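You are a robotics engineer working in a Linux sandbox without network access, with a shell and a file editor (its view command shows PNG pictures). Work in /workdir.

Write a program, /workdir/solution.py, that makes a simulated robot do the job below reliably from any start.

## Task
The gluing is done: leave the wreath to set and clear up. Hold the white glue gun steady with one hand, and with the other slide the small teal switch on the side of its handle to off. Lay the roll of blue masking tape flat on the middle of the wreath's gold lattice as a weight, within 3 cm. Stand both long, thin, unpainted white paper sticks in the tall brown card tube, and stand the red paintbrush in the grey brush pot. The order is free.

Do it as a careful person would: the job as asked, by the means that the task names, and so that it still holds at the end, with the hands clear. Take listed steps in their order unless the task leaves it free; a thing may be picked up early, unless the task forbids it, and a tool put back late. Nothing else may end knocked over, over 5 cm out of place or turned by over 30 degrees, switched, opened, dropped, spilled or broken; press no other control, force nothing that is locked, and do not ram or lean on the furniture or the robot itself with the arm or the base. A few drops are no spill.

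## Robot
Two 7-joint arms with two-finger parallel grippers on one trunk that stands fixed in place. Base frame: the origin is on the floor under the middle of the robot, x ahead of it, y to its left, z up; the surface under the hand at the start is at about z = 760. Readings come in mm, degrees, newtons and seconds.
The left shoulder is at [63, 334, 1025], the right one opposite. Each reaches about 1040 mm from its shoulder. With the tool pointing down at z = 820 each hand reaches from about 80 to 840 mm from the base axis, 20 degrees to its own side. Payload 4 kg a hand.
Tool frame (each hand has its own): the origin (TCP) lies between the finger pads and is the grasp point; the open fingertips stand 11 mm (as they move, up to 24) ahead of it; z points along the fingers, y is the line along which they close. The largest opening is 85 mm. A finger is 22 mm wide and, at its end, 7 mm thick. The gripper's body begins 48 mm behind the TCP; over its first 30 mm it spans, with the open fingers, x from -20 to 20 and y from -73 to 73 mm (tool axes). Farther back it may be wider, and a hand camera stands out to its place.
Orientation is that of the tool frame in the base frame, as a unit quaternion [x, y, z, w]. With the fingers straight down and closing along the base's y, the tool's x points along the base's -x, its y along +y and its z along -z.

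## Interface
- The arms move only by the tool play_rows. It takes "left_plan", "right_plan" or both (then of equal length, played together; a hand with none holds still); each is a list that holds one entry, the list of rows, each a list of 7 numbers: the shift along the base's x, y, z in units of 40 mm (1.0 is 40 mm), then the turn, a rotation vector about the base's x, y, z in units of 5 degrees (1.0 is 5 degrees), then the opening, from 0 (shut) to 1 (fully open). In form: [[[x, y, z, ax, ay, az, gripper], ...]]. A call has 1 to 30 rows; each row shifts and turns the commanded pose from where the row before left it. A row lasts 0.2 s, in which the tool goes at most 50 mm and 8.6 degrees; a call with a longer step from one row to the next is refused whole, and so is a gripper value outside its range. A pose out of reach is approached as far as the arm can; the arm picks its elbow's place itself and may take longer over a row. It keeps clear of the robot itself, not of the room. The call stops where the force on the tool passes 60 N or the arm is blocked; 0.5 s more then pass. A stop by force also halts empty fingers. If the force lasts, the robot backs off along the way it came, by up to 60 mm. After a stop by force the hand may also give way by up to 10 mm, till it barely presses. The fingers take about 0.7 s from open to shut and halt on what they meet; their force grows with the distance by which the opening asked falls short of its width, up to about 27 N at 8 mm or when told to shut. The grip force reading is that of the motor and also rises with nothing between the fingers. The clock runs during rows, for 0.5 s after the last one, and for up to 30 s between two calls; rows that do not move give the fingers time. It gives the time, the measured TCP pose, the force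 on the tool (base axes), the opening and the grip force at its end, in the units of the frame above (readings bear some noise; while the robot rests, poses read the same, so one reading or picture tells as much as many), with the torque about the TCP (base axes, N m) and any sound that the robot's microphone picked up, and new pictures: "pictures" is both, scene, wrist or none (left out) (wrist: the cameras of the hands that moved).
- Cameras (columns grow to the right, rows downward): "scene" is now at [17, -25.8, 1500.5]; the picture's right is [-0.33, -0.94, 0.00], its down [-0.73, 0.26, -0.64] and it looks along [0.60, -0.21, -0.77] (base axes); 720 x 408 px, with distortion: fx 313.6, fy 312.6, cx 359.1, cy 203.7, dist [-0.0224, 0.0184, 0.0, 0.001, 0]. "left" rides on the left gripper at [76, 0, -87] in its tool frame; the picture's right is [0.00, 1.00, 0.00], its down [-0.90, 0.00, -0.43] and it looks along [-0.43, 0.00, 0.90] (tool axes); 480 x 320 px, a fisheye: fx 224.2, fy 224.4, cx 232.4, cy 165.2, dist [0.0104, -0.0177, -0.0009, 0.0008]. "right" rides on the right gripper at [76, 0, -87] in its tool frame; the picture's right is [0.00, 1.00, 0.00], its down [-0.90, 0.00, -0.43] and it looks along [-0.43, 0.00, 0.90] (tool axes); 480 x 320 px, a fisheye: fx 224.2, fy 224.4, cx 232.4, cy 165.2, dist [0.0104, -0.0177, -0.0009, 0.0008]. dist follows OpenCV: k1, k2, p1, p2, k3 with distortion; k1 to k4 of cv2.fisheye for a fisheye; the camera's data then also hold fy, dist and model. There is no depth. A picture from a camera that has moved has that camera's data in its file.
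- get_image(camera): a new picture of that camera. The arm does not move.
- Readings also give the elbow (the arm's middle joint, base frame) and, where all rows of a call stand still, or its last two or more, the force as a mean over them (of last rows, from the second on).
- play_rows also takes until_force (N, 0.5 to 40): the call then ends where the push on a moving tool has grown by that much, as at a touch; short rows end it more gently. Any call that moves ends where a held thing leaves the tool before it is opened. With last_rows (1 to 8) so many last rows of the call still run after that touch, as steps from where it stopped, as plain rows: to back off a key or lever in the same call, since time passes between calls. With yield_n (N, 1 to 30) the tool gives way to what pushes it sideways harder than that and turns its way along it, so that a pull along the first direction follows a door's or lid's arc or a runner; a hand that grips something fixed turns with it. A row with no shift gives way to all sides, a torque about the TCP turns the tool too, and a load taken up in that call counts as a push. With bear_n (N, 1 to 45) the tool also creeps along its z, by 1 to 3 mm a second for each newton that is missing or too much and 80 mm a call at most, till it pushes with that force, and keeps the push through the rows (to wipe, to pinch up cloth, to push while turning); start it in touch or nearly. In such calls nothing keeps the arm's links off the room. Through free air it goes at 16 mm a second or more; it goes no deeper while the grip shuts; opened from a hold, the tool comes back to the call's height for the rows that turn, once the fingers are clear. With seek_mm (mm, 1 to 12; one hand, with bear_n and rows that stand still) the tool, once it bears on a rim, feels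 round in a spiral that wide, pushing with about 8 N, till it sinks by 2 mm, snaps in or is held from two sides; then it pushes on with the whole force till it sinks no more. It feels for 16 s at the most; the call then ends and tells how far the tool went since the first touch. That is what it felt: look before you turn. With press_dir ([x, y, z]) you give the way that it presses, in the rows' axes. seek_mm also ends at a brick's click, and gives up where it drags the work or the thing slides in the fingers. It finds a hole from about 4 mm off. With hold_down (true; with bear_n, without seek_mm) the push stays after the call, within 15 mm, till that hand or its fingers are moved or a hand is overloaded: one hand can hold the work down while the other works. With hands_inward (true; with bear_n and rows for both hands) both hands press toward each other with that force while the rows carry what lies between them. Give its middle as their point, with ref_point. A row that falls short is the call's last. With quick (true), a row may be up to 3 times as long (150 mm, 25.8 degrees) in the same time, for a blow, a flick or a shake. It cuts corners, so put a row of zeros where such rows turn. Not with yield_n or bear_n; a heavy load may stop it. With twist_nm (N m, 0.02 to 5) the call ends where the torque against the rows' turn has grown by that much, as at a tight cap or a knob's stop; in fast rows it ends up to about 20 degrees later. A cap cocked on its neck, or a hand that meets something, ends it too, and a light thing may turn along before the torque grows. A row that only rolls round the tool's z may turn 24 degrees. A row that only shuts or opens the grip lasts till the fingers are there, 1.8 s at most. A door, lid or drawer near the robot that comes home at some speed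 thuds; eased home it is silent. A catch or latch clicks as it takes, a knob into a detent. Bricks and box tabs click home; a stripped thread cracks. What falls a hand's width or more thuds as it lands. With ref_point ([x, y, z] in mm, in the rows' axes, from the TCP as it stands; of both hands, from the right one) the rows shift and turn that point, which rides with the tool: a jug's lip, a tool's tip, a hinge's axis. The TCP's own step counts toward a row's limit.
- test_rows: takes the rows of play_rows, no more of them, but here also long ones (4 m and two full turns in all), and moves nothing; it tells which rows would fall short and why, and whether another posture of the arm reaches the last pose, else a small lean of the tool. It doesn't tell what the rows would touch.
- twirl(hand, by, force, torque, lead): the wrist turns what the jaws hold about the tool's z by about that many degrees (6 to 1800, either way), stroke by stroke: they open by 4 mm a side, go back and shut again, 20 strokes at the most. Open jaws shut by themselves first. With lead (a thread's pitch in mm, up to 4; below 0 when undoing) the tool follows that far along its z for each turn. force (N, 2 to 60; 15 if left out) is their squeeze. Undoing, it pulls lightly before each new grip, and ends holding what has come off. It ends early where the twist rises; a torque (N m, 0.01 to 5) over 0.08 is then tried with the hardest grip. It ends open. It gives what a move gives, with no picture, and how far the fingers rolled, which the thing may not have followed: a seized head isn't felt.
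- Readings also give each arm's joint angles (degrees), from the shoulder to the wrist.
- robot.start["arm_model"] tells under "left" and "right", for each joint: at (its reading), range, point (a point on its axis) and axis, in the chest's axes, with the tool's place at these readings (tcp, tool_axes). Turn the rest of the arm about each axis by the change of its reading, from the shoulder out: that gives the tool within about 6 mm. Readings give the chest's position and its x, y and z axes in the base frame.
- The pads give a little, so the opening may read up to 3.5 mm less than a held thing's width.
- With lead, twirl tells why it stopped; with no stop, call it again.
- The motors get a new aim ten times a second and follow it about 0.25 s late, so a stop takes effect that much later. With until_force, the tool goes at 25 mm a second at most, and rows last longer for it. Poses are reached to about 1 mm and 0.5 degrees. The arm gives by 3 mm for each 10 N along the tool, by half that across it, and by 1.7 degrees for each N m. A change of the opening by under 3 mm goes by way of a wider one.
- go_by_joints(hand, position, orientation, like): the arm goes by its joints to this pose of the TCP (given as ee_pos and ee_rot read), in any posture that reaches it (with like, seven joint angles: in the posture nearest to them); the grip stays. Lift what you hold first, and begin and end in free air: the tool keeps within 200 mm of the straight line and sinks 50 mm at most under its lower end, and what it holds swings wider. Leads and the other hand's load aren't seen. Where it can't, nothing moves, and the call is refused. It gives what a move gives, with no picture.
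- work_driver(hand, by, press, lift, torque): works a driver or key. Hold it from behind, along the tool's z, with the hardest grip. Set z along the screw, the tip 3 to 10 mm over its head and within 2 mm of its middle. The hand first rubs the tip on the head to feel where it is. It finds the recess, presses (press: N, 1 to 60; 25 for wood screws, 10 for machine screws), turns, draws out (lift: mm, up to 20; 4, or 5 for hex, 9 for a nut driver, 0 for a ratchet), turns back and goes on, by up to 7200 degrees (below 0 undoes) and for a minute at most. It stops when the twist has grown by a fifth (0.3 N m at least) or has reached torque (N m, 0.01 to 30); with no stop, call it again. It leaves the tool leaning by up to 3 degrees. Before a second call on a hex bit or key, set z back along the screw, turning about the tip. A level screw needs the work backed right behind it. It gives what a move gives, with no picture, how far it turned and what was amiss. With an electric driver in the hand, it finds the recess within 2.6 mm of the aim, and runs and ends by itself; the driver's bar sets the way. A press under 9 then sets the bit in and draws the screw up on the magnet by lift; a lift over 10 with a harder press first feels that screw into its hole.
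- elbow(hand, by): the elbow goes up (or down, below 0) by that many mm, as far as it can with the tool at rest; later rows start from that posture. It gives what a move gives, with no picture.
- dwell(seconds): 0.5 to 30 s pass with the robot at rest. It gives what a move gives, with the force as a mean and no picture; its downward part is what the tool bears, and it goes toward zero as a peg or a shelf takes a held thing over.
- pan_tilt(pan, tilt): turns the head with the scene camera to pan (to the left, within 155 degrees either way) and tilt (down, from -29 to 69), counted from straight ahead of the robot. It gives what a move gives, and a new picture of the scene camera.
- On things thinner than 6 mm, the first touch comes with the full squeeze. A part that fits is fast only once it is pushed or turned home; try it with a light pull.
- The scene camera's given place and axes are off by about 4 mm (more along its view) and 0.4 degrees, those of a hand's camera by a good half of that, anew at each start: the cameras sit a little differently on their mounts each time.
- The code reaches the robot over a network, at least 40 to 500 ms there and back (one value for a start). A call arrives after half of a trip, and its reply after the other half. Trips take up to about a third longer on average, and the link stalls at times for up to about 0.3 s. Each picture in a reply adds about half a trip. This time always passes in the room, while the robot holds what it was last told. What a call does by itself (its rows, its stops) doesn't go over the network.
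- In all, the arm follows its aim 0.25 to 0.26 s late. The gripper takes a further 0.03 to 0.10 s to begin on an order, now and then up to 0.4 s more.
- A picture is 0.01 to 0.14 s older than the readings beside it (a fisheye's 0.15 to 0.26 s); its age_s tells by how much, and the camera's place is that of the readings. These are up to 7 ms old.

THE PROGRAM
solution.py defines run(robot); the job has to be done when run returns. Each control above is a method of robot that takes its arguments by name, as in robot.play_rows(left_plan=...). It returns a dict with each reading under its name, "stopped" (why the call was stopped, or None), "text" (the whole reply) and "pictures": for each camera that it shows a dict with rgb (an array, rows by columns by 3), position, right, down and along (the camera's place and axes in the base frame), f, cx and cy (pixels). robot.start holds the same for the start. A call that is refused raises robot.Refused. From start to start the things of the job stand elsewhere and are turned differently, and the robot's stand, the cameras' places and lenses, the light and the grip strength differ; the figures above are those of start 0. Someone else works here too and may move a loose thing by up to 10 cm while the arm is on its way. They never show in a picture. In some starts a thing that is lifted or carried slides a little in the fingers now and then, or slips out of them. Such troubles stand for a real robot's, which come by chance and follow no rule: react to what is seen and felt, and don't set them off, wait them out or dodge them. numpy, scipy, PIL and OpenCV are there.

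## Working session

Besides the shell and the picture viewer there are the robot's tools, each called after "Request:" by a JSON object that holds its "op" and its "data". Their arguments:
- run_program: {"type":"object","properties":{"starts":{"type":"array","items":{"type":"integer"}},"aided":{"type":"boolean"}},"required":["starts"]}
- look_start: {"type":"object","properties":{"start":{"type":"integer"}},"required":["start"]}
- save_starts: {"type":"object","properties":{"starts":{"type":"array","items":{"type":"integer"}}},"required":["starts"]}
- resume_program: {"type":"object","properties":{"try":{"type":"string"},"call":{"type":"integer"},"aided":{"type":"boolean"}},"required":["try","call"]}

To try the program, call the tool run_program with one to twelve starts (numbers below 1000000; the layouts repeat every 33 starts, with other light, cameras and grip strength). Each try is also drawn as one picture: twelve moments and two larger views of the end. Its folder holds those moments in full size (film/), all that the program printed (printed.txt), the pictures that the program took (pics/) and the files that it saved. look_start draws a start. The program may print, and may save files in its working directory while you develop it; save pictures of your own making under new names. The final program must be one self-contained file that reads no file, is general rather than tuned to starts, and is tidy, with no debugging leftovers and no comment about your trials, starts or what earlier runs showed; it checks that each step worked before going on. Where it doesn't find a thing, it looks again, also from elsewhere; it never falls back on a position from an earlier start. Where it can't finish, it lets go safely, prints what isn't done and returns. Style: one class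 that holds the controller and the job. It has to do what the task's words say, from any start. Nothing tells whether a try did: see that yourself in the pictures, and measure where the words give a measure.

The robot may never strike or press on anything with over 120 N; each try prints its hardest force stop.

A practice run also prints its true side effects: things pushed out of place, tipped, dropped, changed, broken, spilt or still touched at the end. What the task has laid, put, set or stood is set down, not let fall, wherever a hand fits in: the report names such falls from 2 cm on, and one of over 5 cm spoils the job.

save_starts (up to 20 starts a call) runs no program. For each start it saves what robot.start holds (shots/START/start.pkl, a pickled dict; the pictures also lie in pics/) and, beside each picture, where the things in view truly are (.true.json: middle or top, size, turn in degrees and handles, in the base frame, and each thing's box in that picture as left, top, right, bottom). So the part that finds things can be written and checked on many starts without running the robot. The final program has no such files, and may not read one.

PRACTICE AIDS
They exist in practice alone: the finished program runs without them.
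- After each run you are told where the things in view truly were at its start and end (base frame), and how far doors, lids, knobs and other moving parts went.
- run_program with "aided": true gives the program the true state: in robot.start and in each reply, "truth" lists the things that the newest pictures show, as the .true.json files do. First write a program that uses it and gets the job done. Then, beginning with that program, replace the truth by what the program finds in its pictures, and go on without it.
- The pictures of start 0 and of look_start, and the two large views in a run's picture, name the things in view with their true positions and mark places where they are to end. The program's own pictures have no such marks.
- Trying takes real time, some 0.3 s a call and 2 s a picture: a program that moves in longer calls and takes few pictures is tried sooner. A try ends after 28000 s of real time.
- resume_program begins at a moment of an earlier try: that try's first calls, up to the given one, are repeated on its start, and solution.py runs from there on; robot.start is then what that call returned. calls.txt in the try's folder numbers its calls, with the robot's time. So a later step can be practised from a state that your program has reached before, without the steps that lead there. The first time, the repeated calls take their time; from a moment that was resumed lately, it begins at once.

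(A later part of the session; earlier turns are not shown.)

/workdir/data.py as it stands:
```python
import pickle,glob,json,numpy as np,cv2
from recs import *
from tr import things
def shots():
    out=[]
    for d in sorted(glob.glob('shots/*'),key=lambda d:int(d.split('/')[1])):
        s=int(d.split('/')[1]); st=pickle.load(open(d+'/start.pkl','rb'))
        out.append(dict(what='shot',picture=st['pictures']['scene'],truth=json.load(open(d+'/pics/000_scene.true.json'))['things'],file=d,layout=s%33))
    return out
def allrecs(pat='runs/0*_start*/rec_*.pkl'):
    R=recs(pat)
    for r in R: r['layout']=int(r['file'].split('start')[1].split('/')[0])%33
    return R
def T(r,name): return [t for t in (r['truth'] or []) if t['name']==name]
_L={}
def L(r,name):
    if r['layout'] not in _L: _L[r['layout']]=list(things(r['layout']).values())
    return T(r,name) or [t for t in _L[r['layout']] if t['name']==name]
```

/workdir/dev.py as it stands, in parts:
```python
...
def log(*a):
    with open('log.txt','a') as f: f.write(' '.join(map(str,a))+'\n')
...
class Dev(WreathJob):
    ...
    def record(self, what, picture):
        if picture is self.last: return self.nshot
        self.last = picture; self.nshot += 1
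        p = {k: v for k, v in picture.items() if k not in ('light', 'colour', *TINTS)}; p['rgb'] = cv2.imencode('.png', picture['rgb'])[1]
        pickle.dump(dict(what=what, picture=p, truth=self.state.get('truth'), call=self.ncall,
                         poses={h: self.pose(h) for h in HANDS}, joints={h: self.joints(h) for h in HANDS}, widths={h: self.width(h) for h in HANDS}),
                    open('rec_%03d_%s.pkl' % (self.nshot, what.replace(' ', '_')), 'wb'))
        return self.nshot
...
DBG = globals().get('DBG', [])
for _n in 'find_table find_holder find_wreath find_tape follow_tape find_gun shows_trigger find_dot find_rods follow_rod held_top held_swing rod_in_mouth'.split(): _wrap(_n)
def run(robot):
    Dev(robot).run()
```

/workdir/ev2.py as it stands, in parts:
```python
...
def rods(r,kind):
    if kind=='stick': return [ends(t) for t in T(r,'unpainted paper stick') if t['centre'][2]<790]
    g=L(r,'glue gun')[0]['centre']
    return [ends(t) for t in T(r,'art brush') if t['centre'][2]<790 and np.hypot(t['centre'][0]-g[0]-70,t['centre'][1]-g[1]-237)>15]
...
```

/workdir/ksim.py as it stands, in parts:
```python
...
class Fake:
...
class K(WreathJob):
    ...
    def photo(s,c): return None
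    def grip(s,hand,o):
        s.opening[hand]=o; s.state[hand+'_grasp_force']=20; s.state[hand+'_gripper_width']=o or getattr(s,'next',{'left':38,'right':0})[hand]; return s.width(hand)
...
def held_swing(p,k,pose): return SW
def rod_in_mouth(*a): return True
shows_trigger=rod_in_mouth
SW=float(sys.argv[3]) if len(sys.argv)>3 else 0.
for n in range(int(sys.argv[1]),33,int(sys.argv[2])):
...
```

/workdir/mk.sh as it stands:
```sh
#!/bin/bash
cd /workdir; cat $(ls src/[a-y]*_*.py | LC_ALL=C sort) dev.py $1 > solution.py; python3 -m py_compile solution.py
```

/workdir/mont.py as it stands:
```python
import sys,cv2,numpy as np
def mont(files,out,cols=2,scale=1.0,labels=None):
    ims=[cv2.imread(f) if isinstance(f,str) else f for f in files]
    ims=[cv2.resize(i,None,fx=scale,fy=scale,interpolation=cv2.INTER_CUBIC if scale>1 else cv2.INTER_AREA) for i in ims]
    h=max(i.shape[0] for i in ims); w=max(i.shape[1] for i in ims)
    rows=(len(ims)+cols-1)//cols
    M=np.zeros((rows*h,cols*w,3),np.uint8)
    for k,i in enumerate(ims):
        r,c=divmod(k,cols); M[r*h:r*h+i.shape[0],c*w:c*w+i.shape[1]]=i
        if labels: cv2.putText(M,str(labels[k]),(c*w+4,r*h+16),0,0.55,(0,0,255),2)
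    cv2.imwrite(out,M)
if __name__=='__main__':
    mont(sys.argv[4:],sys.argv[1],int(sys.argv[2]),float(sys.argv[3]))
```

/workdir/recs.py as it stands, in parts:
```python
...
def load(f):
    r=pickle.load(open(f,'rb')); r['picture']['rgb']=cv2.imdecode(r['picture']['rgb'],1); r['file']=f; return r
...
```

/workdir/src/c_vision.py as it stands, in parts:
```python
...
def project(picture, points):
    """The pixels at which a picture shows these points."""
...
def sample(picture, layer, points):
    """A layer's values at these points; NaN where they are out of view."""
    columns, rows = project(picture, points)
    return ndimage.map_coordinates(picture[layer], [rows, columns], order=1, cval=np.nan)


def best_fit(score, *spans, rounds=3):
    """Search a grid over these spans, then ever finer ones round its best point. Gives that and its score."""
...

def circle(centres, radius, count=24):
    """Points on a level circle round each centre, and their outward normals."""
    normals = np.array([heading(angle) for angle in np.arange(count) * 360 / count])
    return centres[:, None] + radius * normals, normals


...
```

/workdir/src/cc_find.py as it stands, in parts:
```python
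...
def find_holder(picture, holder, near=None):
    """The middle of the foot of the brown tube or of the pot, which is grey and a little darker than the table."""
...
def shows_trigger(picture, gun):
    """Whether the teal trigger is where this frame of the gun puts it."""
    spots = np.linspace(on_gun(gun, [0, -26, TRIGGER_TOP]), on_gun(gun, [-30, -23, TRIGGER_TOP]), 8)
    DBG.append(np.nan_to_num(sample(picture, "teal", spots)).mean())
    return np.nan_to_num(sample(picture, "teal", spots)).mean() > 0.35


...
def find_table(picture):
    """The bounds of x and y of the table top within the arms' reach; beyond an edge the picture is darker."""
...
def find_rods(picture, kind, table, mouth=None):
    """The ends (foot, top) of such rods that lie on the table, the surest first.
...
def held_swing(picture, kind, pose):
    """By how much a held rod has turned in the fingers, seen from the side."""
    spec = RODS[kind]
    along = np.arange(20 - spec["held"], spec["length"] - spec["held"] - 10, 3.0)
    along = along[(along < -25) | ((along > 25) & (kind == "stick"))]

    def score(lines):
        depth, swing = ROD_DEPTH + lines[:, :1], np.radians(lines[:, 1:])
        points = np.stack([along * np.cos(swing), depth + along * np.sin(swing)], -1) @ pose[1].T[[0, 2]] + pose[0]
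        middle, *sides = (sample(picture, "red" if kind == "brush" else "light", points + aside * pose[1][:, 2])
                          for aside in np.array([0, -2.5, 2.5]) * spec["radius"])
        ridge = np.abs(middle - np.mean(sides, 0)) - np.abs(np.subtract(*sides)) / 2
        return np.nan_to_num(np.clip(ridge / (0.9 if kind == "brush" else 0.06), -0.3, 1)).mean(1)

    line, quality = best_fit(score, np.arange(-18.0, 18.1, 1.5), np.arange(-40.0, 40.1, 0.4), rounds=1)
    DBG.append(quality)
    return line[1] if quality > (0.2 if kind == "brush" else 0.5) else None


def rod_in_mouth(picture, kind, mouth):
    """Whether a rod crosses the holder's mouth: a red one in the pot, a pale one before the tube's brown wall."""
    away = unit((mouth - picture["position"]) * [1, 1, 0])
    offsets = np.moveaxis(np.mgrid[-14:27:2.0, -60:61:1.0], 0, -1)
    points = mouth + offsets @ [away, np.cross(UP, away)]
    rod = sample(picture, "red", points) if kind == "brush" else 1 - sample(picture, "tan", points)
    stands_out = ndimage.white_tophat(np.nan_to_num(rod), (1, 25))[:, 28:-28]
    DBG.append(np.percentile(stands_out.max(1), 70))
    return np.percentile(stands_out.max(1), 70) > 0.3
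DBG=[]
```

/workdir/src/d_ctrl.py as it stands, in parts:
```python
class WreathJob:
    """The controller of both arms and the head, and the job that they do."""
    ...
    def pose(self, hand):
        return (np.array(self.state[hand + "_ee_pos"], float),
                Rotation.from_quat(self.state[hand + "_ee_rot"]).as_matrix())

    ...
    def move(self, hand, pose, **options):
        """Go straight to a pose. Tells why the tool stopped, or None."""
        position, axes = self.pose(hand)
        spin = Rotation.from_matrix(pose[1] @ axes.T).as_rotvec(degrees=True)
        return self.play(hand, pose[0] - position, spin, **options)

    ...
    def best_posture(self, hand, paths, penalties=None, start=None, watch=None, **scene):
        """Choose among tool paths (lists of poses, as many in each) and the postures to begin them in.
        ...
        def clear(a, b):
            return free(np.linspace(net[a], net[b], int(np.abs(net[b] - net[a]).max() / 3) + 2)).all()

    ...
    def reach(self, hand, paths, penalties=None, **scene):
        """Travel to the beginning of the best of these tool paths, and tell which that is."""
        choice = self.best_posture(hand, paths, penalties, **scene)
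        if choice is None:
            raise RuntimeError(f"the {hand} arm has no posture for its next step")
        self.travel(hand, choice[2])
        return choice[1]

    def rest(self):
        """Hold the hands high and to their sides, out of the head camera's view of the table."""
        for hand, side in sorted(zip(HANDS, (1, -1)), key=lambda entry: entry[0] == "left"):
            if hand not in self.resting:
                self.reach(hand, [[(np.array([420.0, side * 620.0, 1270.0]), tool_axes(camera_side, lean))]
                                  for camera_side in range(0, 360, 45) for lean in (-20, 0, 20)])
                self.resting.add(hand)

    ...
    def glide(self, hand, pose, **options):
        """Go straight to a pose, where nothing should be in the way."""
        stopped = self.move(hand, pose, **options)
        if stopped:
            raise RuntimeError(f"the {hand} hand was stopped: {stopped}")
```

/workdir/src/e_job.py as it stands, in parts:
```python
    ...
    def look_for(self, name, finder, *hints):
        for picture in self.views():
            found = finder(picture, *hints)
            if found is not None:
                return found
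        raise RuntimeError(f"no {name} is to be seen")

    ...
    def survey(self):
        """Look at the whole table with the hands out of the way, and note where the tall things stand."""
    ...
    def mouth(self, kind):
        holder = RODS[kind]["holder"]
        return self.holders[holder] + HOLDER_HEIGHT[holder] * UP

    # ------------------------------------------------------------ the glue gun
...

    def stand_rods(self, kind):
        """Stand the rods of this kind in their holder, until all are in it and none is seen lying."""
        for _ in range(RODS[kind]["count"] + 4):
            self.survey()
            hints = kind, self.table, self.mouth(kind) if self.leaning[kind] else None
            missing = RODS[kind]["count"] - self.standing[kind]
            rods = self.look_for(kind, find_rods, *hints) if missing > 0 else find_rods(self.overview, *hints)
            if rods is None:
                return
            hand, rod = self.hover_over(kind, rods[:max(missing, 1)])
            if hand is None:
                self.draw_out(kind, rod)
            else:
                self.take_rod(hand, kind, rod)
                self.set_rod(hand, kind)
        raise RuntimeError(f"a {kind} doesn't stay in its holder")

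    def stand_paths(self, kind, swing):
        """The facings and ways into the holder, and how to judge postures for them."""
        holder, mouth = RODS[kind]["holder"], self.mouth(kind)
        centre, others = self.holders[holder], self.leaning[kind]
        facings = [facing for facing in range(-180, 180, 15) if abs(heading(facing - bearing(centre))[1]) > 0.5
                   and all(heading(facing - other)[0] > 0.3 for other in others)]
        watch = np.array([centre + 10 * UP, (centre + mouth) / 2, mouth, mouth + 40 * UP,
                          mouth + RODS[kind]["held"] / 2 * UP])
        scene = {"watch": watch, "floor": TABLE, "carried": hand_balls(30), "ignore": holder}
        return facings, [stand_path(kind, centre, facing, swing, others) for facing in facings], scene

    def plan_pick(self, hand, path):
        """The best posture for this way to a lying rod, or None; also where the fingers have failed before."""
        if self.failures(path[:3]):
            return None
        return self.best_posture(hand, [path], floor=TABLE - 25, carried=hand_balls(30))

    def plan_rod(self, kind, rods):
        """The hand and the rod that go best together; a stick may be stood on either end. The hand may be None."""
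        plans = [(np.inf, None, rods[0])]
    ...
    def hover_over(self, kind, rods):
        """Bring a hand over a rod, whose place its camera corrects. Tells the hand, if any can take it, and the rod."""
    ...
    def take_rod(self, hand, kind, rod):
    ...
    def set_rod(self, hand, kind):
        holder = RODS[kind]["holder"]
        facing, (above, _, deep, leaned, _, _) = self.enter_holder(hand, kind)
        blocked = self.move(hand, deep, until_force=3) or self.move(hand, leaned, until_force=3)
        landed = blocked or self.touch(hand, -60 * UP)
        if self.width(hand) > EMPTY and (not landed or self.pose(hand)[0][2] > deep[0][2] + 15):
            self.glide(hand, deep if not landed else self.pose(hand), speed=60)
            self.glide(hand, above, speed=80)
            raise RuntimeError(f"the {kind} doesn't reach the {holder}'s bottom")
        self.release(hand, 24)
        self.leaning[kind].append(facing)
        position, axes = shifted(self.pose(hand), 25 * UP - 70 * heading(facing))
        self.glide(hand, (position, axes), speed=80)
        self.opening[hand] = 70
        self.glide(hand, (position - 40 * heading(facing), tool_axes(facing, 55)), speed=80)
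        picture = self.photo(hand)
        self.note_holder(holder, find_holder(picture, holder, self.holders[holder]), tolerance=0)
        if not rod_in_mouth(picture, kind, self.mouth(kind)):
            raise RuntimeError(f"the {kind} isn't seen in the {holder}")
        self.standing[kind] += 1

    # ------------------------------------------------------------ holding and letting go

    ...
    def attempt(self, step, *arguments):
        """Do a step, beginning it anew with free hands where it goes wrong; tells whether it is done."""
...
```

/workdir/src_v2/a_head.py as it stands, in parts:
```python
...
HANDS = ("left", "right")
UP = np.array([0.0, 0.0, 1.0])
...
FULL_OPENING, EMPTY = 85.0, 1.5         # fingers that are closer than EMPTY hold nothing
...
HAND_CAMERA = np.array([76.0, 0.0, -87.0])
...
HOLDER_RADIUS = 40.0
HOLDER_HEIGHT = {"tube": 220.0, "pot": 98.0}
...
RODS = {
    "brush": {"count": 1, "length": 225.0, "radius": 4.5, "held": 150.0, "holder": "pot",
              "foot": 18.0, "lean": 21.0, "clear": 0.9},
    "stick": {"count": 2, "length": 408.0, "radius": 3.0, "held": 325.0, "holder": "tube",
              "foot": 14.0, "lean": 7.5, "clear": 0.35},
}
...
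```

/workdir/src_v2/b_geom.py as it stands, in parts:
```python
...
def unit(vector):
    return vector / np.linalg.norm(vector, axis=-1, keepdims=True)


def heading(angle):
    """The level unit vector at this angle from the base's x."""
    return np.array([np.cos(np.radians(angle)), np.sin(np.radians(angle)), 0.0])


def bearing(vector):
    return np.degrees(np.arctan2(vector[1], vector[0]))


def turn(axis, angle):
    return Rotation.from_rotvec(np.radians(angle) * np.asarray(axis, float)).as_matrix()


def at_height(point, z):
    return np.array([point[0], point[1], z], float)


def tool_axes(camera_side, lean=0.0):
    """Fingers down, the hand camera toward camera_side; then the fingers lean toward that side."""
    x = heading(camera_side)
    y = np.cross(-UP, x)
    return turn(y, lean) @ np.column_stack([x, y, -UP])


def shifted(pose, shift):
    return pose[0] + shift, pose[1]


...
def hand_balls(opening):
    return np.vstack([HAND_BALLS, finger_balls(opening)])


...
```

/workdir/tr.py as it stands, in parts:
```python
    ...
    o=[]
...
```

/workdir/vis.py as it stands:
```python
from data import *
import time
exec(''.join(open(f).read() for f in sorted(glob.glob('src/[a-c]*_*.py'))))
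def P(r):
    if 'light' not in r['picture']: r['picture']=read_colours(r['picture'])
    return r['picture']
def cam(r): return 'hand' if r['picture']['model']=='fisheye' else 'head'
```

```bash
cd /workdir && sed -i 's/sample(picture, "teal", spots)).mean() > 0.35/sample(picture, "teal", spots)).mean() > 0.6/' src/cc_find.py && python3 - <<'E'
s=open('ksim.py').read()
head=s[:s.index("SW=float")]
open('ksim2.py','w').write(head+'''
SW=0.
class K2(K):
    def draw_out(s,kind,rod):
        s.next={h:6 for h in HANDS}; t0=time.time(); WreathJob.draw_out(s,kind,rod)
        h=[h for h in HANDS if h not in s.resting][0]; d=(s.pose(h)[0]-s.taken_at[h][0])*[1,1,0]
        s.robot.rods[kind]=[e+d*(np.linalg.norm(e.mean(0)-rod.mean(0))<5) for e in s.robot.rods[kind]]
        s.log.append('DRAW %s %s %.1fs'%(kind,np.round(d[:2]),time.time()-t0))
def valid(F):
    T=find_table(None); R=[np.linspace(*e,60) for k in F.rods for e in F.rods[k]]
    for r in R:
        if (r[:,0]<T[0,0]+5).any(): return False
        if min(np.linalg.norm((r-c)[:,:2],axis=1).min() for c in F.hold.values())<47: return False
        if np.linalg.norm((r-F.tape)[:,:2],axis=1).min()<62: return False
    if any(c[0]<T[0,0]+40 or np.linalg.norm((c-F.tape)[:2])<100 for c in F.hold.values()): return False
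    return np.linalg.norm(F.hold['pot']-F.hold['tube'])>85
for seed in range(int(sys.argv[1]),int(sys.argv[2])):
    rng=np.random.default_rng(seed); n=seed%33
    while 1:
        F=Fake(n); mv=lambda: rng.uniform(50,100)*heading(rng.uniform(0,360))
        for k in F.rods: F.rods[k]=[(e-e.mean(0))@turn(UP,rng.normal(0,12))+e.mean(0)+mv() for e in F.rods[k]]
        for k in F.hold: F.hold[k]=F.hold[k]+mv()
        F.tape=F.tape+mv()
        if valid(F): break
    J=K2(F); J.log=[]; t0=time.time()
    _p=print; out=[]
    print=lambda *a,**k: out.append(' '.join(map(str,a)))
    J.run(); print=_p
    if len(out)>1 or any('DRAW' in l for l in J.log): print(seed,'%.0fs'%(time.time()-t0),*J.log,'|',*dict.fromkeys(out),flush=True)
''')
E
export OMP_NUM_THREADS=1 OPENBLAS_NUM_THREADS=1; (timeout 560 python3 ksim2.py 0 66 > /tmp/k0.txt 2>&1 &) ; timeout 560 python3 ksim2.py 66 132 > /tmp/k1.txt 2>&1; sleep 10; cat /tmp/k0.txt /tmp/k1.txt | cut -c1-260
```

```text
8 5s r l l |    short left [ 393. -333. 1111.] [ 0. 40.  0.] [[  11.   59.  -91.   80. -117.  -42.  175.]] All done.
14 6s l r r 5/0.1s | switch_off: the hands have no room at the glue gun Not done: switch the glue gun off
17 6s r l l 5/0.2s | switch_off: the hands have no room at the glue gun Not done: switch the glue gun off
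23 5s l l l |    short left [ 400. -355. 1111.] [-0. 40. -0.] [[  15.   61.  -91.   75. -116.  -43.  177.]] All done.
40 6s r l l |    short left [ 407. -332. 1111.] [ 0. 40.  0.] [[  11.   60.  -93.   78. -117.  -43.  178.]] All done.
63 5s r l l |    short left [ 402. -321. 1111.] [ 0. 40.  0.] [[   9.   60.  -93.   80. -116.  -43.  176.]] All done.
72 7s l r DRAW stick [  0. -70.] 0.6s r | All done.
75 5s r r r | switch_off: the hands have no room at the glue gun Not done: switch the glue gun off
76 6s DRAW brush [-70.   0.] 0.4s r l l | All done.
77 5s r r r | switch_off: the hands have no room at the glue gun Not done: switch the glue gun off
99 6s DRAW brush [-61.  35.] 0.4s r r r | All done.
100 5s r l l | switch_off: the hands have no room at the glue gun Not done: switch the glue gun off
117 5s l r r | switch_off: the hands have no room at the glue gun Not done: switch the glue gun off
118 6s r r r | switch_off: the hands have no room at the glue gun Not done: switch the glue gun off
121 5s r r r | switch_off: the hands have no room at the glue gun Not done: switch the glue gun off
```

```bash
cd /workdir && python3 - <<'E'
p='src/e_job.py'; s=open(p).read()
s=s.replace('''        self.glide(hand, (position - 40 * heading(facing), tool_axes(facing, 55)), speed=80)''','''        self.move(hand, (position - 40 * heading(facing), tool_axes(facing, 55)), speed=80)''')
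open(p,'w').write(s)
open('t_draw.py','w').write('''
class T(Dev):
    forced = None
    def freer_places(self, kind, rod):
        if self.forced is not None:
            yield self.forced
        else:
            yield from Dev.freer_places(self, kind, rod)
    def run(self):
        self.survey()
        rod = find_rods(self.overview, "brush", self.table)[0]
        along = unit(rod[1] - rod[0]); side = np.cross(along, UP); side *= np.sign(side[0])
        self.forced = (self.holders["pot"] + 72 * side - (rod[0] + 150 * along)) * [1, 1, 0]
        log("forced", self.forced)
        self.draw_out("brush", rod)
        self.forced = None
        self.attempt(self.stand_rods, "brush")
        self.rest()
def run(robot):
    T(robot).run()
''')
E
./mk.sh t_draw.py
```

```text
(no output)
```

Request:
{"op": "run_program", "data": {"starts": [44], "aided": true}}

```text
start 44: the program ran to its end; ended at 122 s after 64 calls; force stops 0; side effects: none; picture: runs/011_start44/film.png
truly, at the start (base frame, mm): glue gun middle [578.0, 236.0, 779.0], turned -89.0 degrees; masking tape middle [771.0, -406.0, 772.0], turned 111.0 degrees; lattice top [784.0, -38.0, 788.0], turned -90.0 degrees; unpainted paper stick middle [300.0, -194.0, 763.0], turned -104.0 degrees; tall card tube middle [391.0, -517.0, 870.0], turned -133.0 degrees; unpainted paper stick middle [430.0, -100.0, 763.0], turned -90.0 degrees; art brush middle [546.0, 24.0, 765.0], turned 110.0 degrees; brush pot middle [406.0, 185.0, 809.0], turned -130.0 degrees
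truly, at the end (base frame, mm): glue gun middle [578.0, 236.0, 779.0], turned -89.0 degrees; masking tape middle [771.0, -406.0, 772.0], turned 111.0 degrees; lattice top [784.0, -38.0, 788.0], turned -90.0 degrees; unpainted paper stick middle [300.0, -194.0, 763.0], turned -104.0 degrees; tall card tube middle [391.0, -517.0, 870.0], turned -133.0 degrees; unpainted paper stick middle [430.0, -100.0, 763.0], turned -90.0 degrees; art brush middle [382.0, 204.0, 856.0], turned 138.0 degrees; brush pot middle [406.0, 185.0, 809.0], turned -130.0 degrees
truly, parts that move: first fern leaf middle turns from -60 (shut) to 60 (open) degrees: 0 at the start, 0 to 0 on the way, 0 at the end; first fern leaf tip turns from -60 (shut) to 60 (open) degrees: -0 at the start, -0 to -0 on the way, -0 at the end; second fern leaf tip turns from -60 (shut) to 60 (open) degrees: -0 at the start, -0 to -0 on the way, -0 at the end; second fern leaf middle turns from -60 (shut) to 60 (open) degrees: -0 at the start, -0 to -0 on the way, -0 at the end; third fern leaf middle turns from -60 (shut) to 60 (open) degrees: 0 at the start, 0 to 0 on the way, 0 at the end; fourth tuft of red petals turns from -35 (shut) to 65 (open) degrees: 0 at the start, 0 to 0 on the way, 0 at the end; third tuft of red petals turns from -35 (shut) to 65 (open) degrees: 0 at the start, 0 to 0 on the way, 0 at the end; fifth tuft of red petals turns from -35 (shut) to 65 (open) degrees: 0 at the start, 0 to 0 on the way, 0 at the end
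```

```bash
cd /workdir && grep -v "go_b\|find_holder\|find_table" runs/011_start44/log.txt | cut -c1-110 | head -40
```

```text
  ? 1 head find_rods brush [[586,-88],[505,122]] q 0.86
forced [-63.11383004 160.38002426  -0.        ]
#9 t=26.5 play r [419.9, -619.9, 1269.7] F[-0.4, 0.8, 0.5] w29.6 g0.0 
#12 t=33.8 play r [565.3, -34.3, 904.7] F[0.0, 0.0, -0.8] w29.6 g0.0 
#13 t=38.7 play r [565.5, -33.6, 798.5] F[0.4, 0.1, 0.4] w29.6 g0.0 {'until_force': 3}
#14 t=40.8 play r [565.9, -34.2, 783.6] F[0.3, 0.1, 0.7] w29.6 g0.0 {'until_force': 2.0} touch
#15 t=41.6 play r [564.7, -34.3, 784.5] F[0.5, 0.7, 0.2] w29.6 g0.0 
#16 t=43.3 play r [565.8, -34.1, 784.7] F[0.1, -0.4, 0.0] w5.6 g25.6 
#17 t=44.2 play r [564.0, -34.0, 798.5] F[0.5, -0.5, -0.6] w5.6 g26.1 
#18 t=47.7 play r [541.7, 27.5, 798.4] F[-0.7, -0.2, 0.9] w0.0 g23.1 {'until_force': 3} STOP stopped in row 3 
#19 t=49.2 play r [542.4, 27.1, 790.4] F[-1.1, 0.0, 0.2] w0.0 g22.9 {'until_force': 2.0} touch
#20 t=50.9 play r [542.2, 27.0, 790.4] F[0.5, -0.5, 0.7] w30.3 g0.1 
#21 t=52.4 play r [541.8, 28.0, 910.7] F[0.3, -0.2, -0.4] w30.3 g0.0 
  ? 2 head find_rods brush [[561,-49],[481,161]] q 0.89
#26 t=63.7 play r [419.9, -620.3, 1270.0] F[0.2, -1.0, 0.6] w30.3 g0.0 
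  ? 3 hand follow_rod brush [[568,-45],[484,164]] q 1.47
#31 t=71.7 play r [512.5, 94.4, 903.8] F[0.3, 0.1, 0.2] w30.3 g0.1 
#32 t=76.6 play r [512.6, 93.1, 798.4] F[-0.5, -0.5, -0.1] w30.3 g0.0 {'until_force': 3}
#33 t=78.7 play r [512.1, 93.2, 783.7] F[-0.5, 0.3, 1.3] w30.3 g0.1 {'until_force': 2.0} touch
#34 t=79.5 play r [512.0, 94.0, 784.6] F[0.1, -0.5, 0.9] w30.3 g0.2 
#35 t=81.2 play r [512.1, 93.9, 784.6] F[0.3, 0.0, 0.1] w9.1 g27.4 
#36 t=83.1 play r [511.6, 93.5, 901.0] F[0.0, 0.4, 0.1] w9.1 g16.9 
  ? 4 hand held_top  80.0 q
#42 t=91.0 play r [416.4, 172.2, 1053.0] F[-0.2, -0.3, -0.7] w9.1 g27.5 {'until_force': 3}
  ? 5 head held_swing brush -8.4 q 0.92
#45 t=93.7 play r [416.0, 172.6, 1052.9] F[-0.2, -0.3, 1.2] w9.1 g27.8 
#47 t=95.9 play r [416.2, 172.6, 1056.2] F[0.9, 0.1, 0.0] w9.1 g27.8 {'until_force': 3}
  ? 6 head held_swing brush -7.5 q 0.92
#50 t=101.3 play r [415.8, 173.2, 975.7] F[0.4, 0.6, -1.0] w9.1 g27.8 {'until_force': 3}
  ? 7 head held_swing brush -7.2 q 0.89
#53 t=104.3 play r [416.3, 172.1, 956.9] F[0.2, -0.1, 0.1] w9.1 g28.2 {'until_force': 3}
#54 t=106.6 play r [388.9, 199.6, 940.5] F[-1.0, -0.3, -0.6] w0.1 g13.3 {'until_force': 3}
#55 t=107.7 play r [389.3, 199.7, 940.0] F[-0.3, -0.2, 0.1] w0.1 g22.7 {'until_force': 2.0} STOP stopped in ro
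#56 t=109.1 play r [389.2, 199.7, 940.0] F[0.0, 0.4, 0.9] w24.0 g0.1 
#57 t=110.8 play r [438.9, 150.3, 964.8] F[-0.2, -0.4, 0.6] w24.0 g0.2 
#58 t=112.0 play r [466.6, 122.2, 964.6] F[0.2, 0.1, -0.9] w70.7 g0.1 
  ? 8 hand rod_in_mouth brush True q 1.00
  ? 9 head find_rods brush None q
```

```bash
cd /workdir && python3 - <<'E'
from vis import *
n=0
for r in allrecs('runs/01*_start*/rec_*find_table.pkl'):
    for name,h in (('unpainted paper stick','tall card tube'),('art brush','brush pot')):
        S=[t for t in T(r,name) if t['centre'][2]>830]
        if S and T(r,h) and n<14:
            c=np.array(T(r,h)[0]['centre']); n+=1
            print(r['file'][9:24],[(round(np.linalg.norm((t['centre']-c)[:2])),round(bearing(t['centre']-c)),t['yaw'],t.get('tilt'),t.get('foot_top_z')) for t in S])
E
```

```text
start37/rec_020 [(29, 125, 128.0, 59, [763.0, 951.0])]
start37/rec_021 [(29, 125, 128.0, 59, [763.0, 951.0])]
start37/rec_027 [(29, 49, 45.0, 75, [767.0, 1163.0])]
start37/rec_027 [(29, 125, 128.0, 59, [763.0, 951.0])]
start37/rec_030 [(29, 49, 45.0, 75, [767.0, 1163.0])]
start37/rec_030 [(29, 125, 128.0, 59, [763.0, 951.0])]
start37/rec_036 [(31, 59, 31.0, 83, [767.0, 1171.0]), (29, 49, 44.0, 75, [767.0, 1163.0])]
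start37/rec_036 [(29, 125, 128.0, 59, [763.0, 951.0])]
start37/rec_037 [(31, 59, 31.0, 83, [767.0, 1171.0]), (29, 49, 44.0, 75, [767.0, 1163.0])]
start37/rec_037 [(29, 125, 128.0, 59, [763.0, 951.0])]
start39/rec_022 [(30, 135, 135.0, 53, [763.0, 950.0])]
start39/rec_023 [(30, 135, 135.0, 53, [763.0, 950.0])]
start39/rec_032 [(31, -79, -93.0, 77, [767.0, 1166.0])]
start39/rec_032 [(30, 135, 135.0, 53, [763.0, 950.0])]
```

```bash
cd /workdir && python3 - <<'E'
p='src/c_vision.py'; s=open(p).read()
s=s.replace('''def circle(''','''def line_score(picture, layer, points, across, contrast):
    """For rows of points on a line, how well a layer stands out there from the like ground to both sides."""
    middle, *sides = (sample(picture, layer, points + step * across) for step in (0, -1, 1))
    ridge = np.abs(middle - np.mean(sides, 0)) - np.abs(np.subtract(*sides)) / 2
    return np.nan_to_num(np.clip(ridge / contrast, -0.3, 1)).mean(1)


def circle(''')
open(p,'w').write(s)
p='src/cc_find.py'; s=open(p).read()
old=s[s.index('        middle, *sides = (sample(picture, "red" if'):s.index('    line, quality = best_fit(score, np.arange(-18.0')]
s=s.replace(old,'''        layer, contrast = ("red", 0.9) if kind == "brush" else ("light", 0.06)
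        return line_score(picture, layer, points, 2.5 * spec["radius"] * pose[1][:, 2], contrast)

''')
s=s.replace('''def rod_in_mouth(''','''def find_standing(picture, kind, centre):
    """The direction in which a rod leans over the rim of the holder that stands on centre."""
    spec = RODS[kind]

    def score(fits):        # from that direction, and where the foot is behind and beside the middle
        spins = Rotation.from_euler("z", fits[:, :1], degrees=True)
        rim = centre + spins.apply([HOLDER_RADIUS - 7, 0, HOLDER_HEIGHT[spec["holder"]]])
        along = unit(rim - centre - spins.apply(np.column_stack([-fits[:, 1], fits[:, 2], np.full(len(fits), 5)])))
        across = 2.5 * spec["radius"] * unit(np.cross(along, rim - picture["position"]))[:, None]
        parts = [("red", -60, 55, 0.9)] if kind == "brush" else [("tan", -40, 0, 0.5), ("light", 0, 180, 0.06)]
        return np.mean([line_score(picture, layer, rim[:, None] + np.linspace(first, last, 24)[:, None] * along[:, None],
                                   across, contrast) for layer, first, last, contrast in parts], 0)

    fit, quality = best_fit(score, np.arange(-180.0, 180.0, 2), np.arange(-12.0, 34.0, 3), np.arange(-16.0, 17.0, 8),
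                            rounds=1)
    DBG.append(quality)
    return fit[0] if quality > 0.0 else None


def rod_in_mouth(''')
open(p,'w').write(s)
E
cat > ev11.py <<'E'
from vis import *
import sys
out={}
R=allrecs('runs/0*_start*/rec_*survey.pkl')[::2]+allrecs('runs/0*_start*/rec_*find_table.pkl')
for r in R[int(sys.argv[1])::2]:
    if cam(r)!='head': continue
    for kind,name,h,hh in (('stick','unpainted paper stick','tall card tube','tube'),('brush','art brush','brush pot','pot')):
        if not T(r,h): continue
        c=np.array(T(r,h)[0]['centre']); S=[t for t in T(r,name) if t['centre'][2]>830 and np.linalg.norm((t['centre']-c)[:2])<50]
        est=find_holder(P(r),hh,c)
        if est is None: print('no holder',r['file']); continue
        DBG.clear(); f=find_standing(P(r),kind,est); err=min([abs((f-bearing(t['centre']-c)+180)%360-180) for t in S],default=0)
        out.setdefault((kind,len(S)),[]).append((round(float(DBG[0]),2),int(err),r['file'][5:].replace('_start','s').split('/rec_')[0]+'/'+r['file'].split('rec_')[1][:3]))
    r['picture']=None
for k in sorted(out):
    v=sorted(out[k]); print(k,len(v),'lo',v[:4],'hi',v[-4:],'err',sorted(e for _,e,_ in v)[-12:])
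E
export OMP_NUM_THREADS=1 OPENBLAS_NUM_THREADS=1; python3 ev11.py 0 > /tmp/e0.txt & python3 ev11.py 1 > /tmp/e1.txt; wait; cat /tmp/e0.txt /tmp/e1.txt
```

```text
no holder runs/007_start0/rec_050_survey.pkl
no holder runs/007_start2/rec_033_survey.pkl
no holder runs/008_start1/rec_043_survey.pkl
no holder runs/008_start16/rec_053_survey.pkl
no holder runs/008_start19/rec_033_survey.pkl
('brush', 0) 47 lo [(0.0, 0, '007s0/001'), (0.0, 0, '007s1/007'), (0.0, 0, '007s1/024'), (0.0, 0, '007s2/007')] hi [(0.01, 0, '010s41/013'), (0.01, 0, '010s45/013'), (0.01, 0, '010s45/016'), (0.02, 0, '010s39/016')] err [0, 0, 0, 0, 0, 0, 0, 0, 0, 0, 0, 0]
('brush', 1) 46 lo [(0.8, 4, '010s41/028'), (0.8, 11, '010s40/036'), (0.81, 2, '010s41/036'), (0.82, 4, '010s41/020')] hi [(1.0, 106, '009s38/026'), (1.0, 106, '009s38/033'), (1.0, 107, '007s1/046'), (1.0, 108, '009s38/019')] err [6, 6, 11, 91, 94, 99, 99, 105, 106, 106, 107, 108]
('stick', 0) 64 lo [(0.13, 0, '009s43/016'), (0.14, 0, '009s43/008'), (0.14, 0, '010s40/001'), (0.14, 0, '010s41/020')] hi [(0.37, 0, '009s38/012'), (0.37, 0, '010s44/014'), (0.38, 0, '009s38/019'), (0.38, 0, '010s44/009')] err [0, 0, 0, 0, 0, 0, 0, 0, 0, 0, 0, 0]
('stick', 1) 18 lo [(0.33, 134, '008s19/033'), (0.4, 9, '010s41/028'), (0.41, 122, '007s2/033'), (0.43, 9, '008s14/037')] hi [(0.97, 1, '009s39/052'), (0.98, 3, '009s39/042'), (0.99, 1, '009s39/038'), (0.99, 1, '009s39/046')] err [6, 9, 9, 20, 21, 21, 21, 22, 22, 40, 122, 134]
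('stick', 2) 16 lo [(0.38, 23, '007s0/050'), (0.4, 2, '008s16/053'), (0.45, 5, '010s41/036'), (0.45, 31, '010s48/033')] hi [(0.63, 21, '008s24/068'), (0.65, 6, '010s39/040'), (0.66, 23, '010s44/037'), (0.77, 5, '009s38/033')] err [5, 5, 5, 6, 6, 10, 19, 21, 23, 23, 31, 80]
no holder runs/007_start2/rec_043_survey.pkl
no holder runs/008_start1/rec_033_survey.pkl
no holder runs/008_start16/rec_043_survey.pkl
no holder runs/008_start19/rec_043_survey.pkl
no holder runs/008_start31/rec_035_survey.pkl
('brush', 0) 43 lo [(0.0, 0, '007s0/017'), (0.0, 0, '007s2/018'), (0.0, 0, '007s3/015'), (0.0, 0, '008s14/001')] hi [(0.01, 0, '010s41/009'), (0.01, 0, '010s41/014'), (0.01, 0, '010s45/009'), (0.02, 0, '008s18/001')] err [0, 0, 0, 0, 0, 0, 0, 0, 0, 0, 0, 0]
('brush', 1) 49 lo [(0.77, 10, '010s40/037'), (0.81, 1, '010s41/035'), (0.81, 3, '010s41/021'), (0.82, 1, '008s18/029')] hi [(1.0, 94, '010s45/037'), (1.0, 99, '008s9/037'), (1.0, 106, '009s38/032'), (1.0, 108, '009s38/020')] err [5, 5, 5, 6, 9, 10, 92, 94, 94, 99, 106, 108]
('stick', 0) 58 lo [(0.13, 0, '009s43/001'), (0.13, 0, '009s43/015'), (0.14, 0, '010s40/009'), (0.14, 0, '010s40/022')] hi [(0.37, 0, '009s38/008'), (0.37, 0, '009s38/013'), (0.38, 0, '011s44/002'), (0.39, 0, '009s38/020')] err [0, 0, 0, 0, 0, 0, 0, 0, 0, 0, 0, 0]
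('stick', 1) 24 lo [(0.34, 119, '008s31/035'), (0.35, 38, '009s43/029'), (0.37, 34, '008s1/033'), (0.37, 129, '008s16/043')] hi [(0.98, 1, '009s39/035'), (0.99, 1, '009s39/040'), (0.99, 2, '009s39/044'), (0.99, 2, '009s39/048')] err [19, 20, 20, 21, 21, 21, 22, 22, 34, 38, 119, 129]
('stick', 2) 15 lo [(0.41, 113, '008s19/043'), (0.45, 23, '010s48/034'), (0.48, 14, '010s41/035'), (0.49, 0, '007s1/056')] hi [(0.61, 13, '010s40/037'), (0.64, 0, '010s46/040'), (0.66, 23, '010s44/038'), (0.77, 5, '009s38/032')] err [5, 6, 10, 10, 13, 14, 18, 19, 23, 23, 34, 113]
```

```bash
cd /workdir && python3 - <<'E'
from vis import *
from mont import mont
ims=[];lab=[]
for f in ['007_start2/rec_033_survey','008_start19/rec_033_survey','008_start31/rec_035_survey','010_start41/rec_028_find_table','009_start43/rec_029*','010_start44/rec_009*','009_start38/rec_020*','010_start48/rec_034*']:
    r=load(glob.glob('runs/'+f+'.pkl')[0]); c=np.array(T(r,'tall card tube')[0]['centre'])
    q=[]
    for h,n in(('tube','tall card tube'),('pot','brush pot')):
        DBG.clear(); find_holder(P(r),h,np.array(T(r,n)[0]['centre'])); q.append(round(float(DBG[0]),2))
    u,v=project(r['picture'],at_height(c,1000)); im=cv2.copyMakeBorder(bgr(r),100,100,100,100,0)
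    ims.append(im[int(v)+20:int(v)+180,int(u)+30:int(u)+190]); lab.append(f[2:11]+str(q))
mont(ims,'/tmp/v.png',4,2.0,lab)
E
```

```text
(no output)
```

View /tmp/v.png

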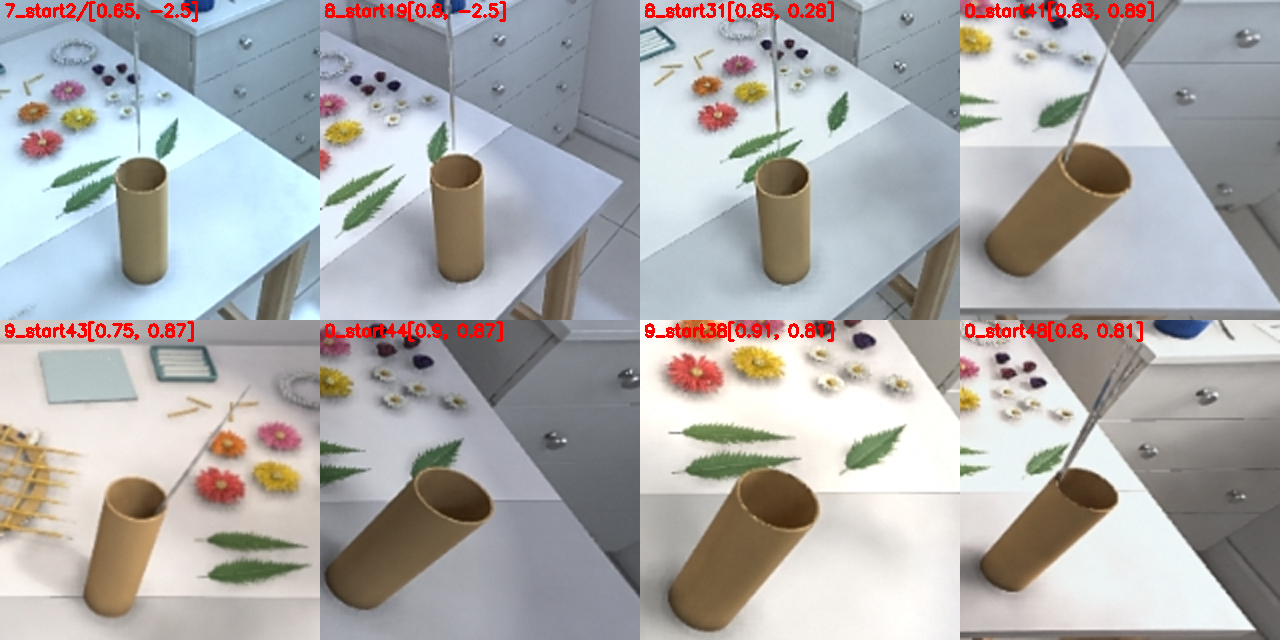

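```bash
cd /workdir && python3 - <<'E'
p='src/cc_find.py'; s=open(p).read()
old=s[s.index('        parts = [("red", -60, 55'):s.index('    fit, quality = best_fit(score, np.arange(-180.0, 180.0, 2)')]
s=s.replace(old,'''        points = rim[:, None] + np.linspace(*spec["shows"], 50)[:, None] * along[:, None]
        return line_score(picture, spec["layer"], points, across, spec["contrast"])

''')
s=s.replace('''        layer, contrast = ("red", 0.9) if kind == "brush" else ("light", 0.06)
        return line_score(picture, layer, points, 2.5 * spec["radius"] * pose[1][:, 2], contrast)''','''        return line_score(picture, spec["layer"], points, 2.5 * spec["radius"] * pose[1][:, 2], spec["contrast"])''')
open(p,'w').write(s)
p='src/a_head.py'; s=open(p).read()
s=s.replace('"clear": 0.9}','"clear": 0.9, "layer": "red", "contrast": 0.9, "shows": (-95, 55)}').replace('"clear": 0.35}','"clear": 0.35, "layer": "light", "contrast": 0.06, "shows": (5, 180)}')
open(p,'w').write(s)
p='ev11.py'; s=open(p).read()
s=s.replace("    if cam(r)!='head': continue","    if cam(r)!='head' or min(abs(p[0][1]) for p in r['poses'].values())<560 or min(r['widths'].values())<10 and min(r['widths'].values())>2: continue")
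s=s.replace("[::2]+","+")
open(p,'w').write(s)
E
export OMP_NUM_THREADS=1 OPENBLAS_NUM_THREADS=1; python3 ev11.py 0 > /tmp/e0.txt & python3 ev11.py 1 > /tmp/e1.txt; wait; cat /tmp/e0.txt /tmp/e1.txt | cut -c1-330
```

```text
('brush', 0) 61 lo [(0.0, 0, '007s0/001'), (0.0, 0, '007s0/017'), (0.0, 0, '007s1/001'), (0.0, 0, '007s1/007')] hi [(0.01, 0, '010s39/013'), (0.01, 0, '010s39/016'), (0.01, 0, '010s41/001'), (0.01, 0, '010s41/013')] err [0, 0, 0, 0, 0, 0, 0, 0, 0, 0, 0, 0]
('brush', 1) 56 lo [(0.65, 4, '010s41/028'), (0.66, 3, '010s41/020'), (0.67, 2, '010s41/036'), (0.67, 2, '010s48/021')] hi [(1.0, 106, '008s24/068'), (1.0, 106, '009s38/026'), (1.0, 106, '009s38/033'), (1.0, 108, '009s38/019')] err [99, 99, 101, 103, 106, 106, 106, 106, 107, 108, 108, 108]
('stick', 0) 81 lo [(0.19, 0, '009s43/008'), (0.19, 0, '010s40/016'), (0.2, 0, '008s14/001'), (0.2, 0, '009s43/016')] hi [(0.65, 0, '009s38/012'), (0.65, 0, '009s38/019'), (0.67, 0, '010s44/014'), (0.68, 0, '011s44/001')] err [0, 0, 0, 0, 0, 0, 0, 0, 0, 0, 0, 0]
('stick', 1) 20 lo [(0.52, 1, '007s0/039'), (0.55, 0, '010s41/028'), (0.59, 13, '008s14/037'), (0.61, 40, '008s9/037')] hi [(0.99, 130, '009s39/038'), (0.99, 130, '009s39/046'), (0.99, 130, '009s39/052'), (1.0, 129, '009s39/042')] err [12, 13, 14, 15, 34, 40, 69, 74, 129, 130, 130, 130]
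('stick', 2) 16 lo [(0.65, 6, '010s41/036'), (0.67, 26, '008s18/049'), (0.71, 12, '010s45/036'), (0.73, 5, '010s37/036')] hi [(0.94, 4, '008s14/047'), (0.95, 5, '009s38/033'), (0.97, 0, '010s39/040'), (0.97, 7, '010s46/041')] err [5, 6, 7, 7, 9, 11, 12, 13, 16, 26, 60, 63]
('brush', 0) 58 lo [(0.0, 0, '007s0/007'), (0.0, 0, '007s0/020'), (0.0, 0, '007s1/004'), (0.0, 0, '007s1/016')] hi [(0.01, 0, '010s39/009'), (0.01, 0, '010s39/014'), (0.01, 0, '010s41/009'), (0.01, 0, '010s41/014')] err [0, 0, 0, 0, 0, 0, 0, 0, 0, 0, 0, 0]
('brush', 1) 55 lo [(0.66, 1, '010s41/035'), (0.66, 2, '010s48/034'), (0.66, 3, '010s41/021'), (0.67, 2, '010s48/020')] hi [(1.0, 94, '010s45/037'), (1.0, 96, '010s45/023'), (1.0, 106, '009s38/032'), (1.0, 108, '009s38/020')] err [7, 9, 10, 74, 76, 76, 92, 94, 96, 106, 108, 111]
('stick', 0) 75 lo [(0.17, 0, '009s43/001'), (0.19, 0, '009s43/015'), (0.19, 0, '010s40/009'), (0.19, 0, '010s40/014')] hi [(0.65, 0, '009s38/008'), (0.65, 0, '009s38/013'), (0.68, 0, '011s44/002'), (0.69, 0, '009s38/020')] err [0, 0, 0, 0, 0, 0, 0, 0, 0, 0, 0, 0]
('stick', 1) 23 lo [(0.52, 40, '008s19/037'), (0.61, 10, '007s0/044'), (0.62, 31, '010s44/031'), (0.64, 3, '010s40/030')] hi [(0.98, 1, '009s39/035'), (0.99, 130, '009s39/048'), (1.0, 129, '009s39/044'), (1.0, 130, '009s39/040')] err [11, 12, 12, 14, 16, 31, 40, 77, 129, 129, 130, 130]
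('stick', 2) 15 lo [(0.63, 8, '008s19/047'), (0.64, 8, '010s41/035'), (0.67, 2, '010s37/037'), (0.69, 10, '010s45/037')] hi [(0.9, 66, '008s1/047'), (0.94, 1, '009s38/032'), (0.95, 99, '010s39/041'), (0.97, 7, '010s46/040')] err [3, 7, 7, 7, 8, 8, 9, 10, 11, 12, 66, 99]
```

```bash
cd /workdir && sed -n '/def enter_holder/,/holding and letting go/p' src/e_job.py > /dev/null; python3 - <<'E'
p='src/e_job.py'; s=open(p).read()
old=s[s.index('    def stand_rods('):s.index('    def stand_paths(')]
new='''    def stand_rods(self, kind):
        """Stand the rods of this kind in their holder, until all are seen in it and none is seen lying."""
        for _ in range(RODS[kind]["count"] + 4):
            if kind in self.unchecked:
                self.look_into(kind)
            self.survey()
            hints = kind, self.table, self.mouth(kind) if self.leaning[kind] else None
            missing = RODS[kind]["count"] - len(self.leaning[kind])
            rods = self.look_for(kind, find_rods, *hints) if missing > 0 else find_rods(self.overview, *hints)
            if rods is None:
                return
            hand, rod = self.hover_over(kind, rods[:max(missing, 1)])
            if hand is None:
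                self.draw_out(kind, rod)
            else:
                self.take_rod(hand, kind, rod)
                self.set_rod(hand, kind)
        raise RuntimeError(f"a {kind} doesn't stay in its holder")

    def look_into(self, kind):
        """Look down into the holder with a hand's camera, and note the rods that stand in it."""
        holder = RODS[kind]["holder"]
        camera = self.holders[holder] + (RODS[kind]["length"] + 175) * UP
        ways = [(tool_axes(side, lean), abs(lean - 10) / 15) for side in range(0, 360, 30) for lean in (0, 10, 20, 30)]
        paths, penalties = [[(camera - axes @ HAND_CAMERA, axes)] for axes, _ in ways], [way[1] for way in ways]
        for hand in sorted(HANDS, key=lambda hand: hand in self.resting):
            if self.best_posture(hand, paths, carried=hand_balls(FULL_OPENING)):
                break
            self.rest()
        self.reach(hand, paths, penalties, carried=hand_balls(FULL_OPENING))
        self.grip(hand, FULL_OPENING)
        picture = self.photo(hand)
        self.leaning[kind] = find_standing(picture, kind, self.holders[holder])
        self.unchecked.discard(kind)

'''
s=s.replace(old,new)
old=s[s.index("        self.leaning[kind].append(facing)"):s.index("    # ------------------------------------------------------------ holding and letting go")]
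new='''        self.leaning[kind].append(facing)
        self.glide(hand, shifted(self.pose(hand), 25 * UP - 100 * heading(facing)), speed=80)

'''
s=s.replace(old,new)
s=s.replace('''        holder = RODS[kind]["holder"]
        facing, (above''','''        holder = RODS[kind]["holder"]
        self.unchecked.add(kind)
        facing, (above''')
open(p,'w').write(s)
p='src/bb_shapes.py'; s=open(p).read()
s=s.replace("25 * UP - 70 * heading(facing)","25 * UP - 100 * heading(facing)"); open(p,'w').write(s)
p='src/d_ctrl.py'; s=open(p).read()
import re
s=re.sub(r"        self.standing = .*\n","        self.unchecked = set()                                     # the kinds of rod whose holder is yet to be looked into\n",s)
open(p,'w').write(s)
p='dev.py'; s=open(p).read()
s=s.replace("held_swing rod_in_mouth","held_swing find_standing"); open(p,'w').write(s)
p='ksim.py'; s=open(p).read()
s=s.replace("def rod_in_mouth(*a): return True\nshows_trigger=rod_in_mouth","def shows_trigger(*a): return True\ndef find_standing(p,k,c): return J.leaning[k]"); open(p,'w').write(s)
s2=open('ksim2.py').read(); open('ksim2.py','w').write(s[:s.index("SW=float")]+s2[s2.index("\nSW=0."):])
open('t_rods.py','w').write('''
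class T(Dev):
    def look_into(self, kind):
        global find_standing
        known = list(self.leaning[kind])
        def fake(picture, kind, centre):
            self.record("into " + kind, picture); return known
        find_standing = fake
        Dev.look_into(self, kind)
    def run(self):
        self.attempt(self.stand_rods, "brush")
        self.attempt(self.stand_rods, "stick")
        self.rest()
def run(robot):
    T(robot).run()
''')
E
export OMP_NUM_THREADS=1 OPENBLAS_NUM_THREADS=1; (python3 ksim.py 0 2 > /tmp/k0.txt 2>&1 &) ; python3 ksim.py 1 2 > /tmp/k1.txt 2>&1; sleep 15; cat /tmp/k0.txt /tmp/k1.txt | sort -n | sed 's/| All done.//' | cut -c1-200 | paste - - - ; ./mk.sh t_rods.py
```

```text
0 51 2610 1364 6s r r r 	1 47 2483 1415 5s r l l 	2 56 2656 1380 5s l r r 
3 50 2415 1388 5s r r r 	4 57 2557 1369 5s r r r 	5 61 2929 1410 6s r l l 
6 57 3093 1414 6s r l l 	7 57 2903 1418 6s l l l 	8 53 2498 1377 5s l r r 
9 53 2587 1383 5s r r r 	10 50 2798 1412 5s l l l 	11 54 2445 1446 5s r r r 
12 50 2493 1379 5s r r r 	13 56 2975 1430 6s l l l 	14 53 2338 1375 5s l r r 
15 56 2761 1354 5s r r r 	16 48 2392 1398 5s r r r 	17 58 2952 1428 6s r l l 
18 57 3036 1405 4s l l l 	19 54 2357 1379 5s l r r 	20 55 2646 1379 4s r r r 
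21 52 2599 1417 5s r r r 	22 54 2511 1388 5s l r r 	23 62 3092 1351 5s r l l 
24 47 2355 1392 5s r r r 	25 56 2455 1373 6s l r r 	26 53 2504 1373 5s l r r 
27 56 2682 1374 5s r r r 	28 57 3071 1350 5s l l l 	29 55 2617 1369 6s r r r 
30 50 2385 1423 5s r r r 	31 60 2709 1408 5s l l l 	32 54 2711 1374 5s r r r 
```

```bash
cd /workdir && sed -i 's/25 \* UP - 100 \* heading(facing)/25 * UP - 70 * heading(facing)/' src/e_job.py src/bb_shapes.py && ./mk.sh t_rods.py
```

```text
(no output)
```

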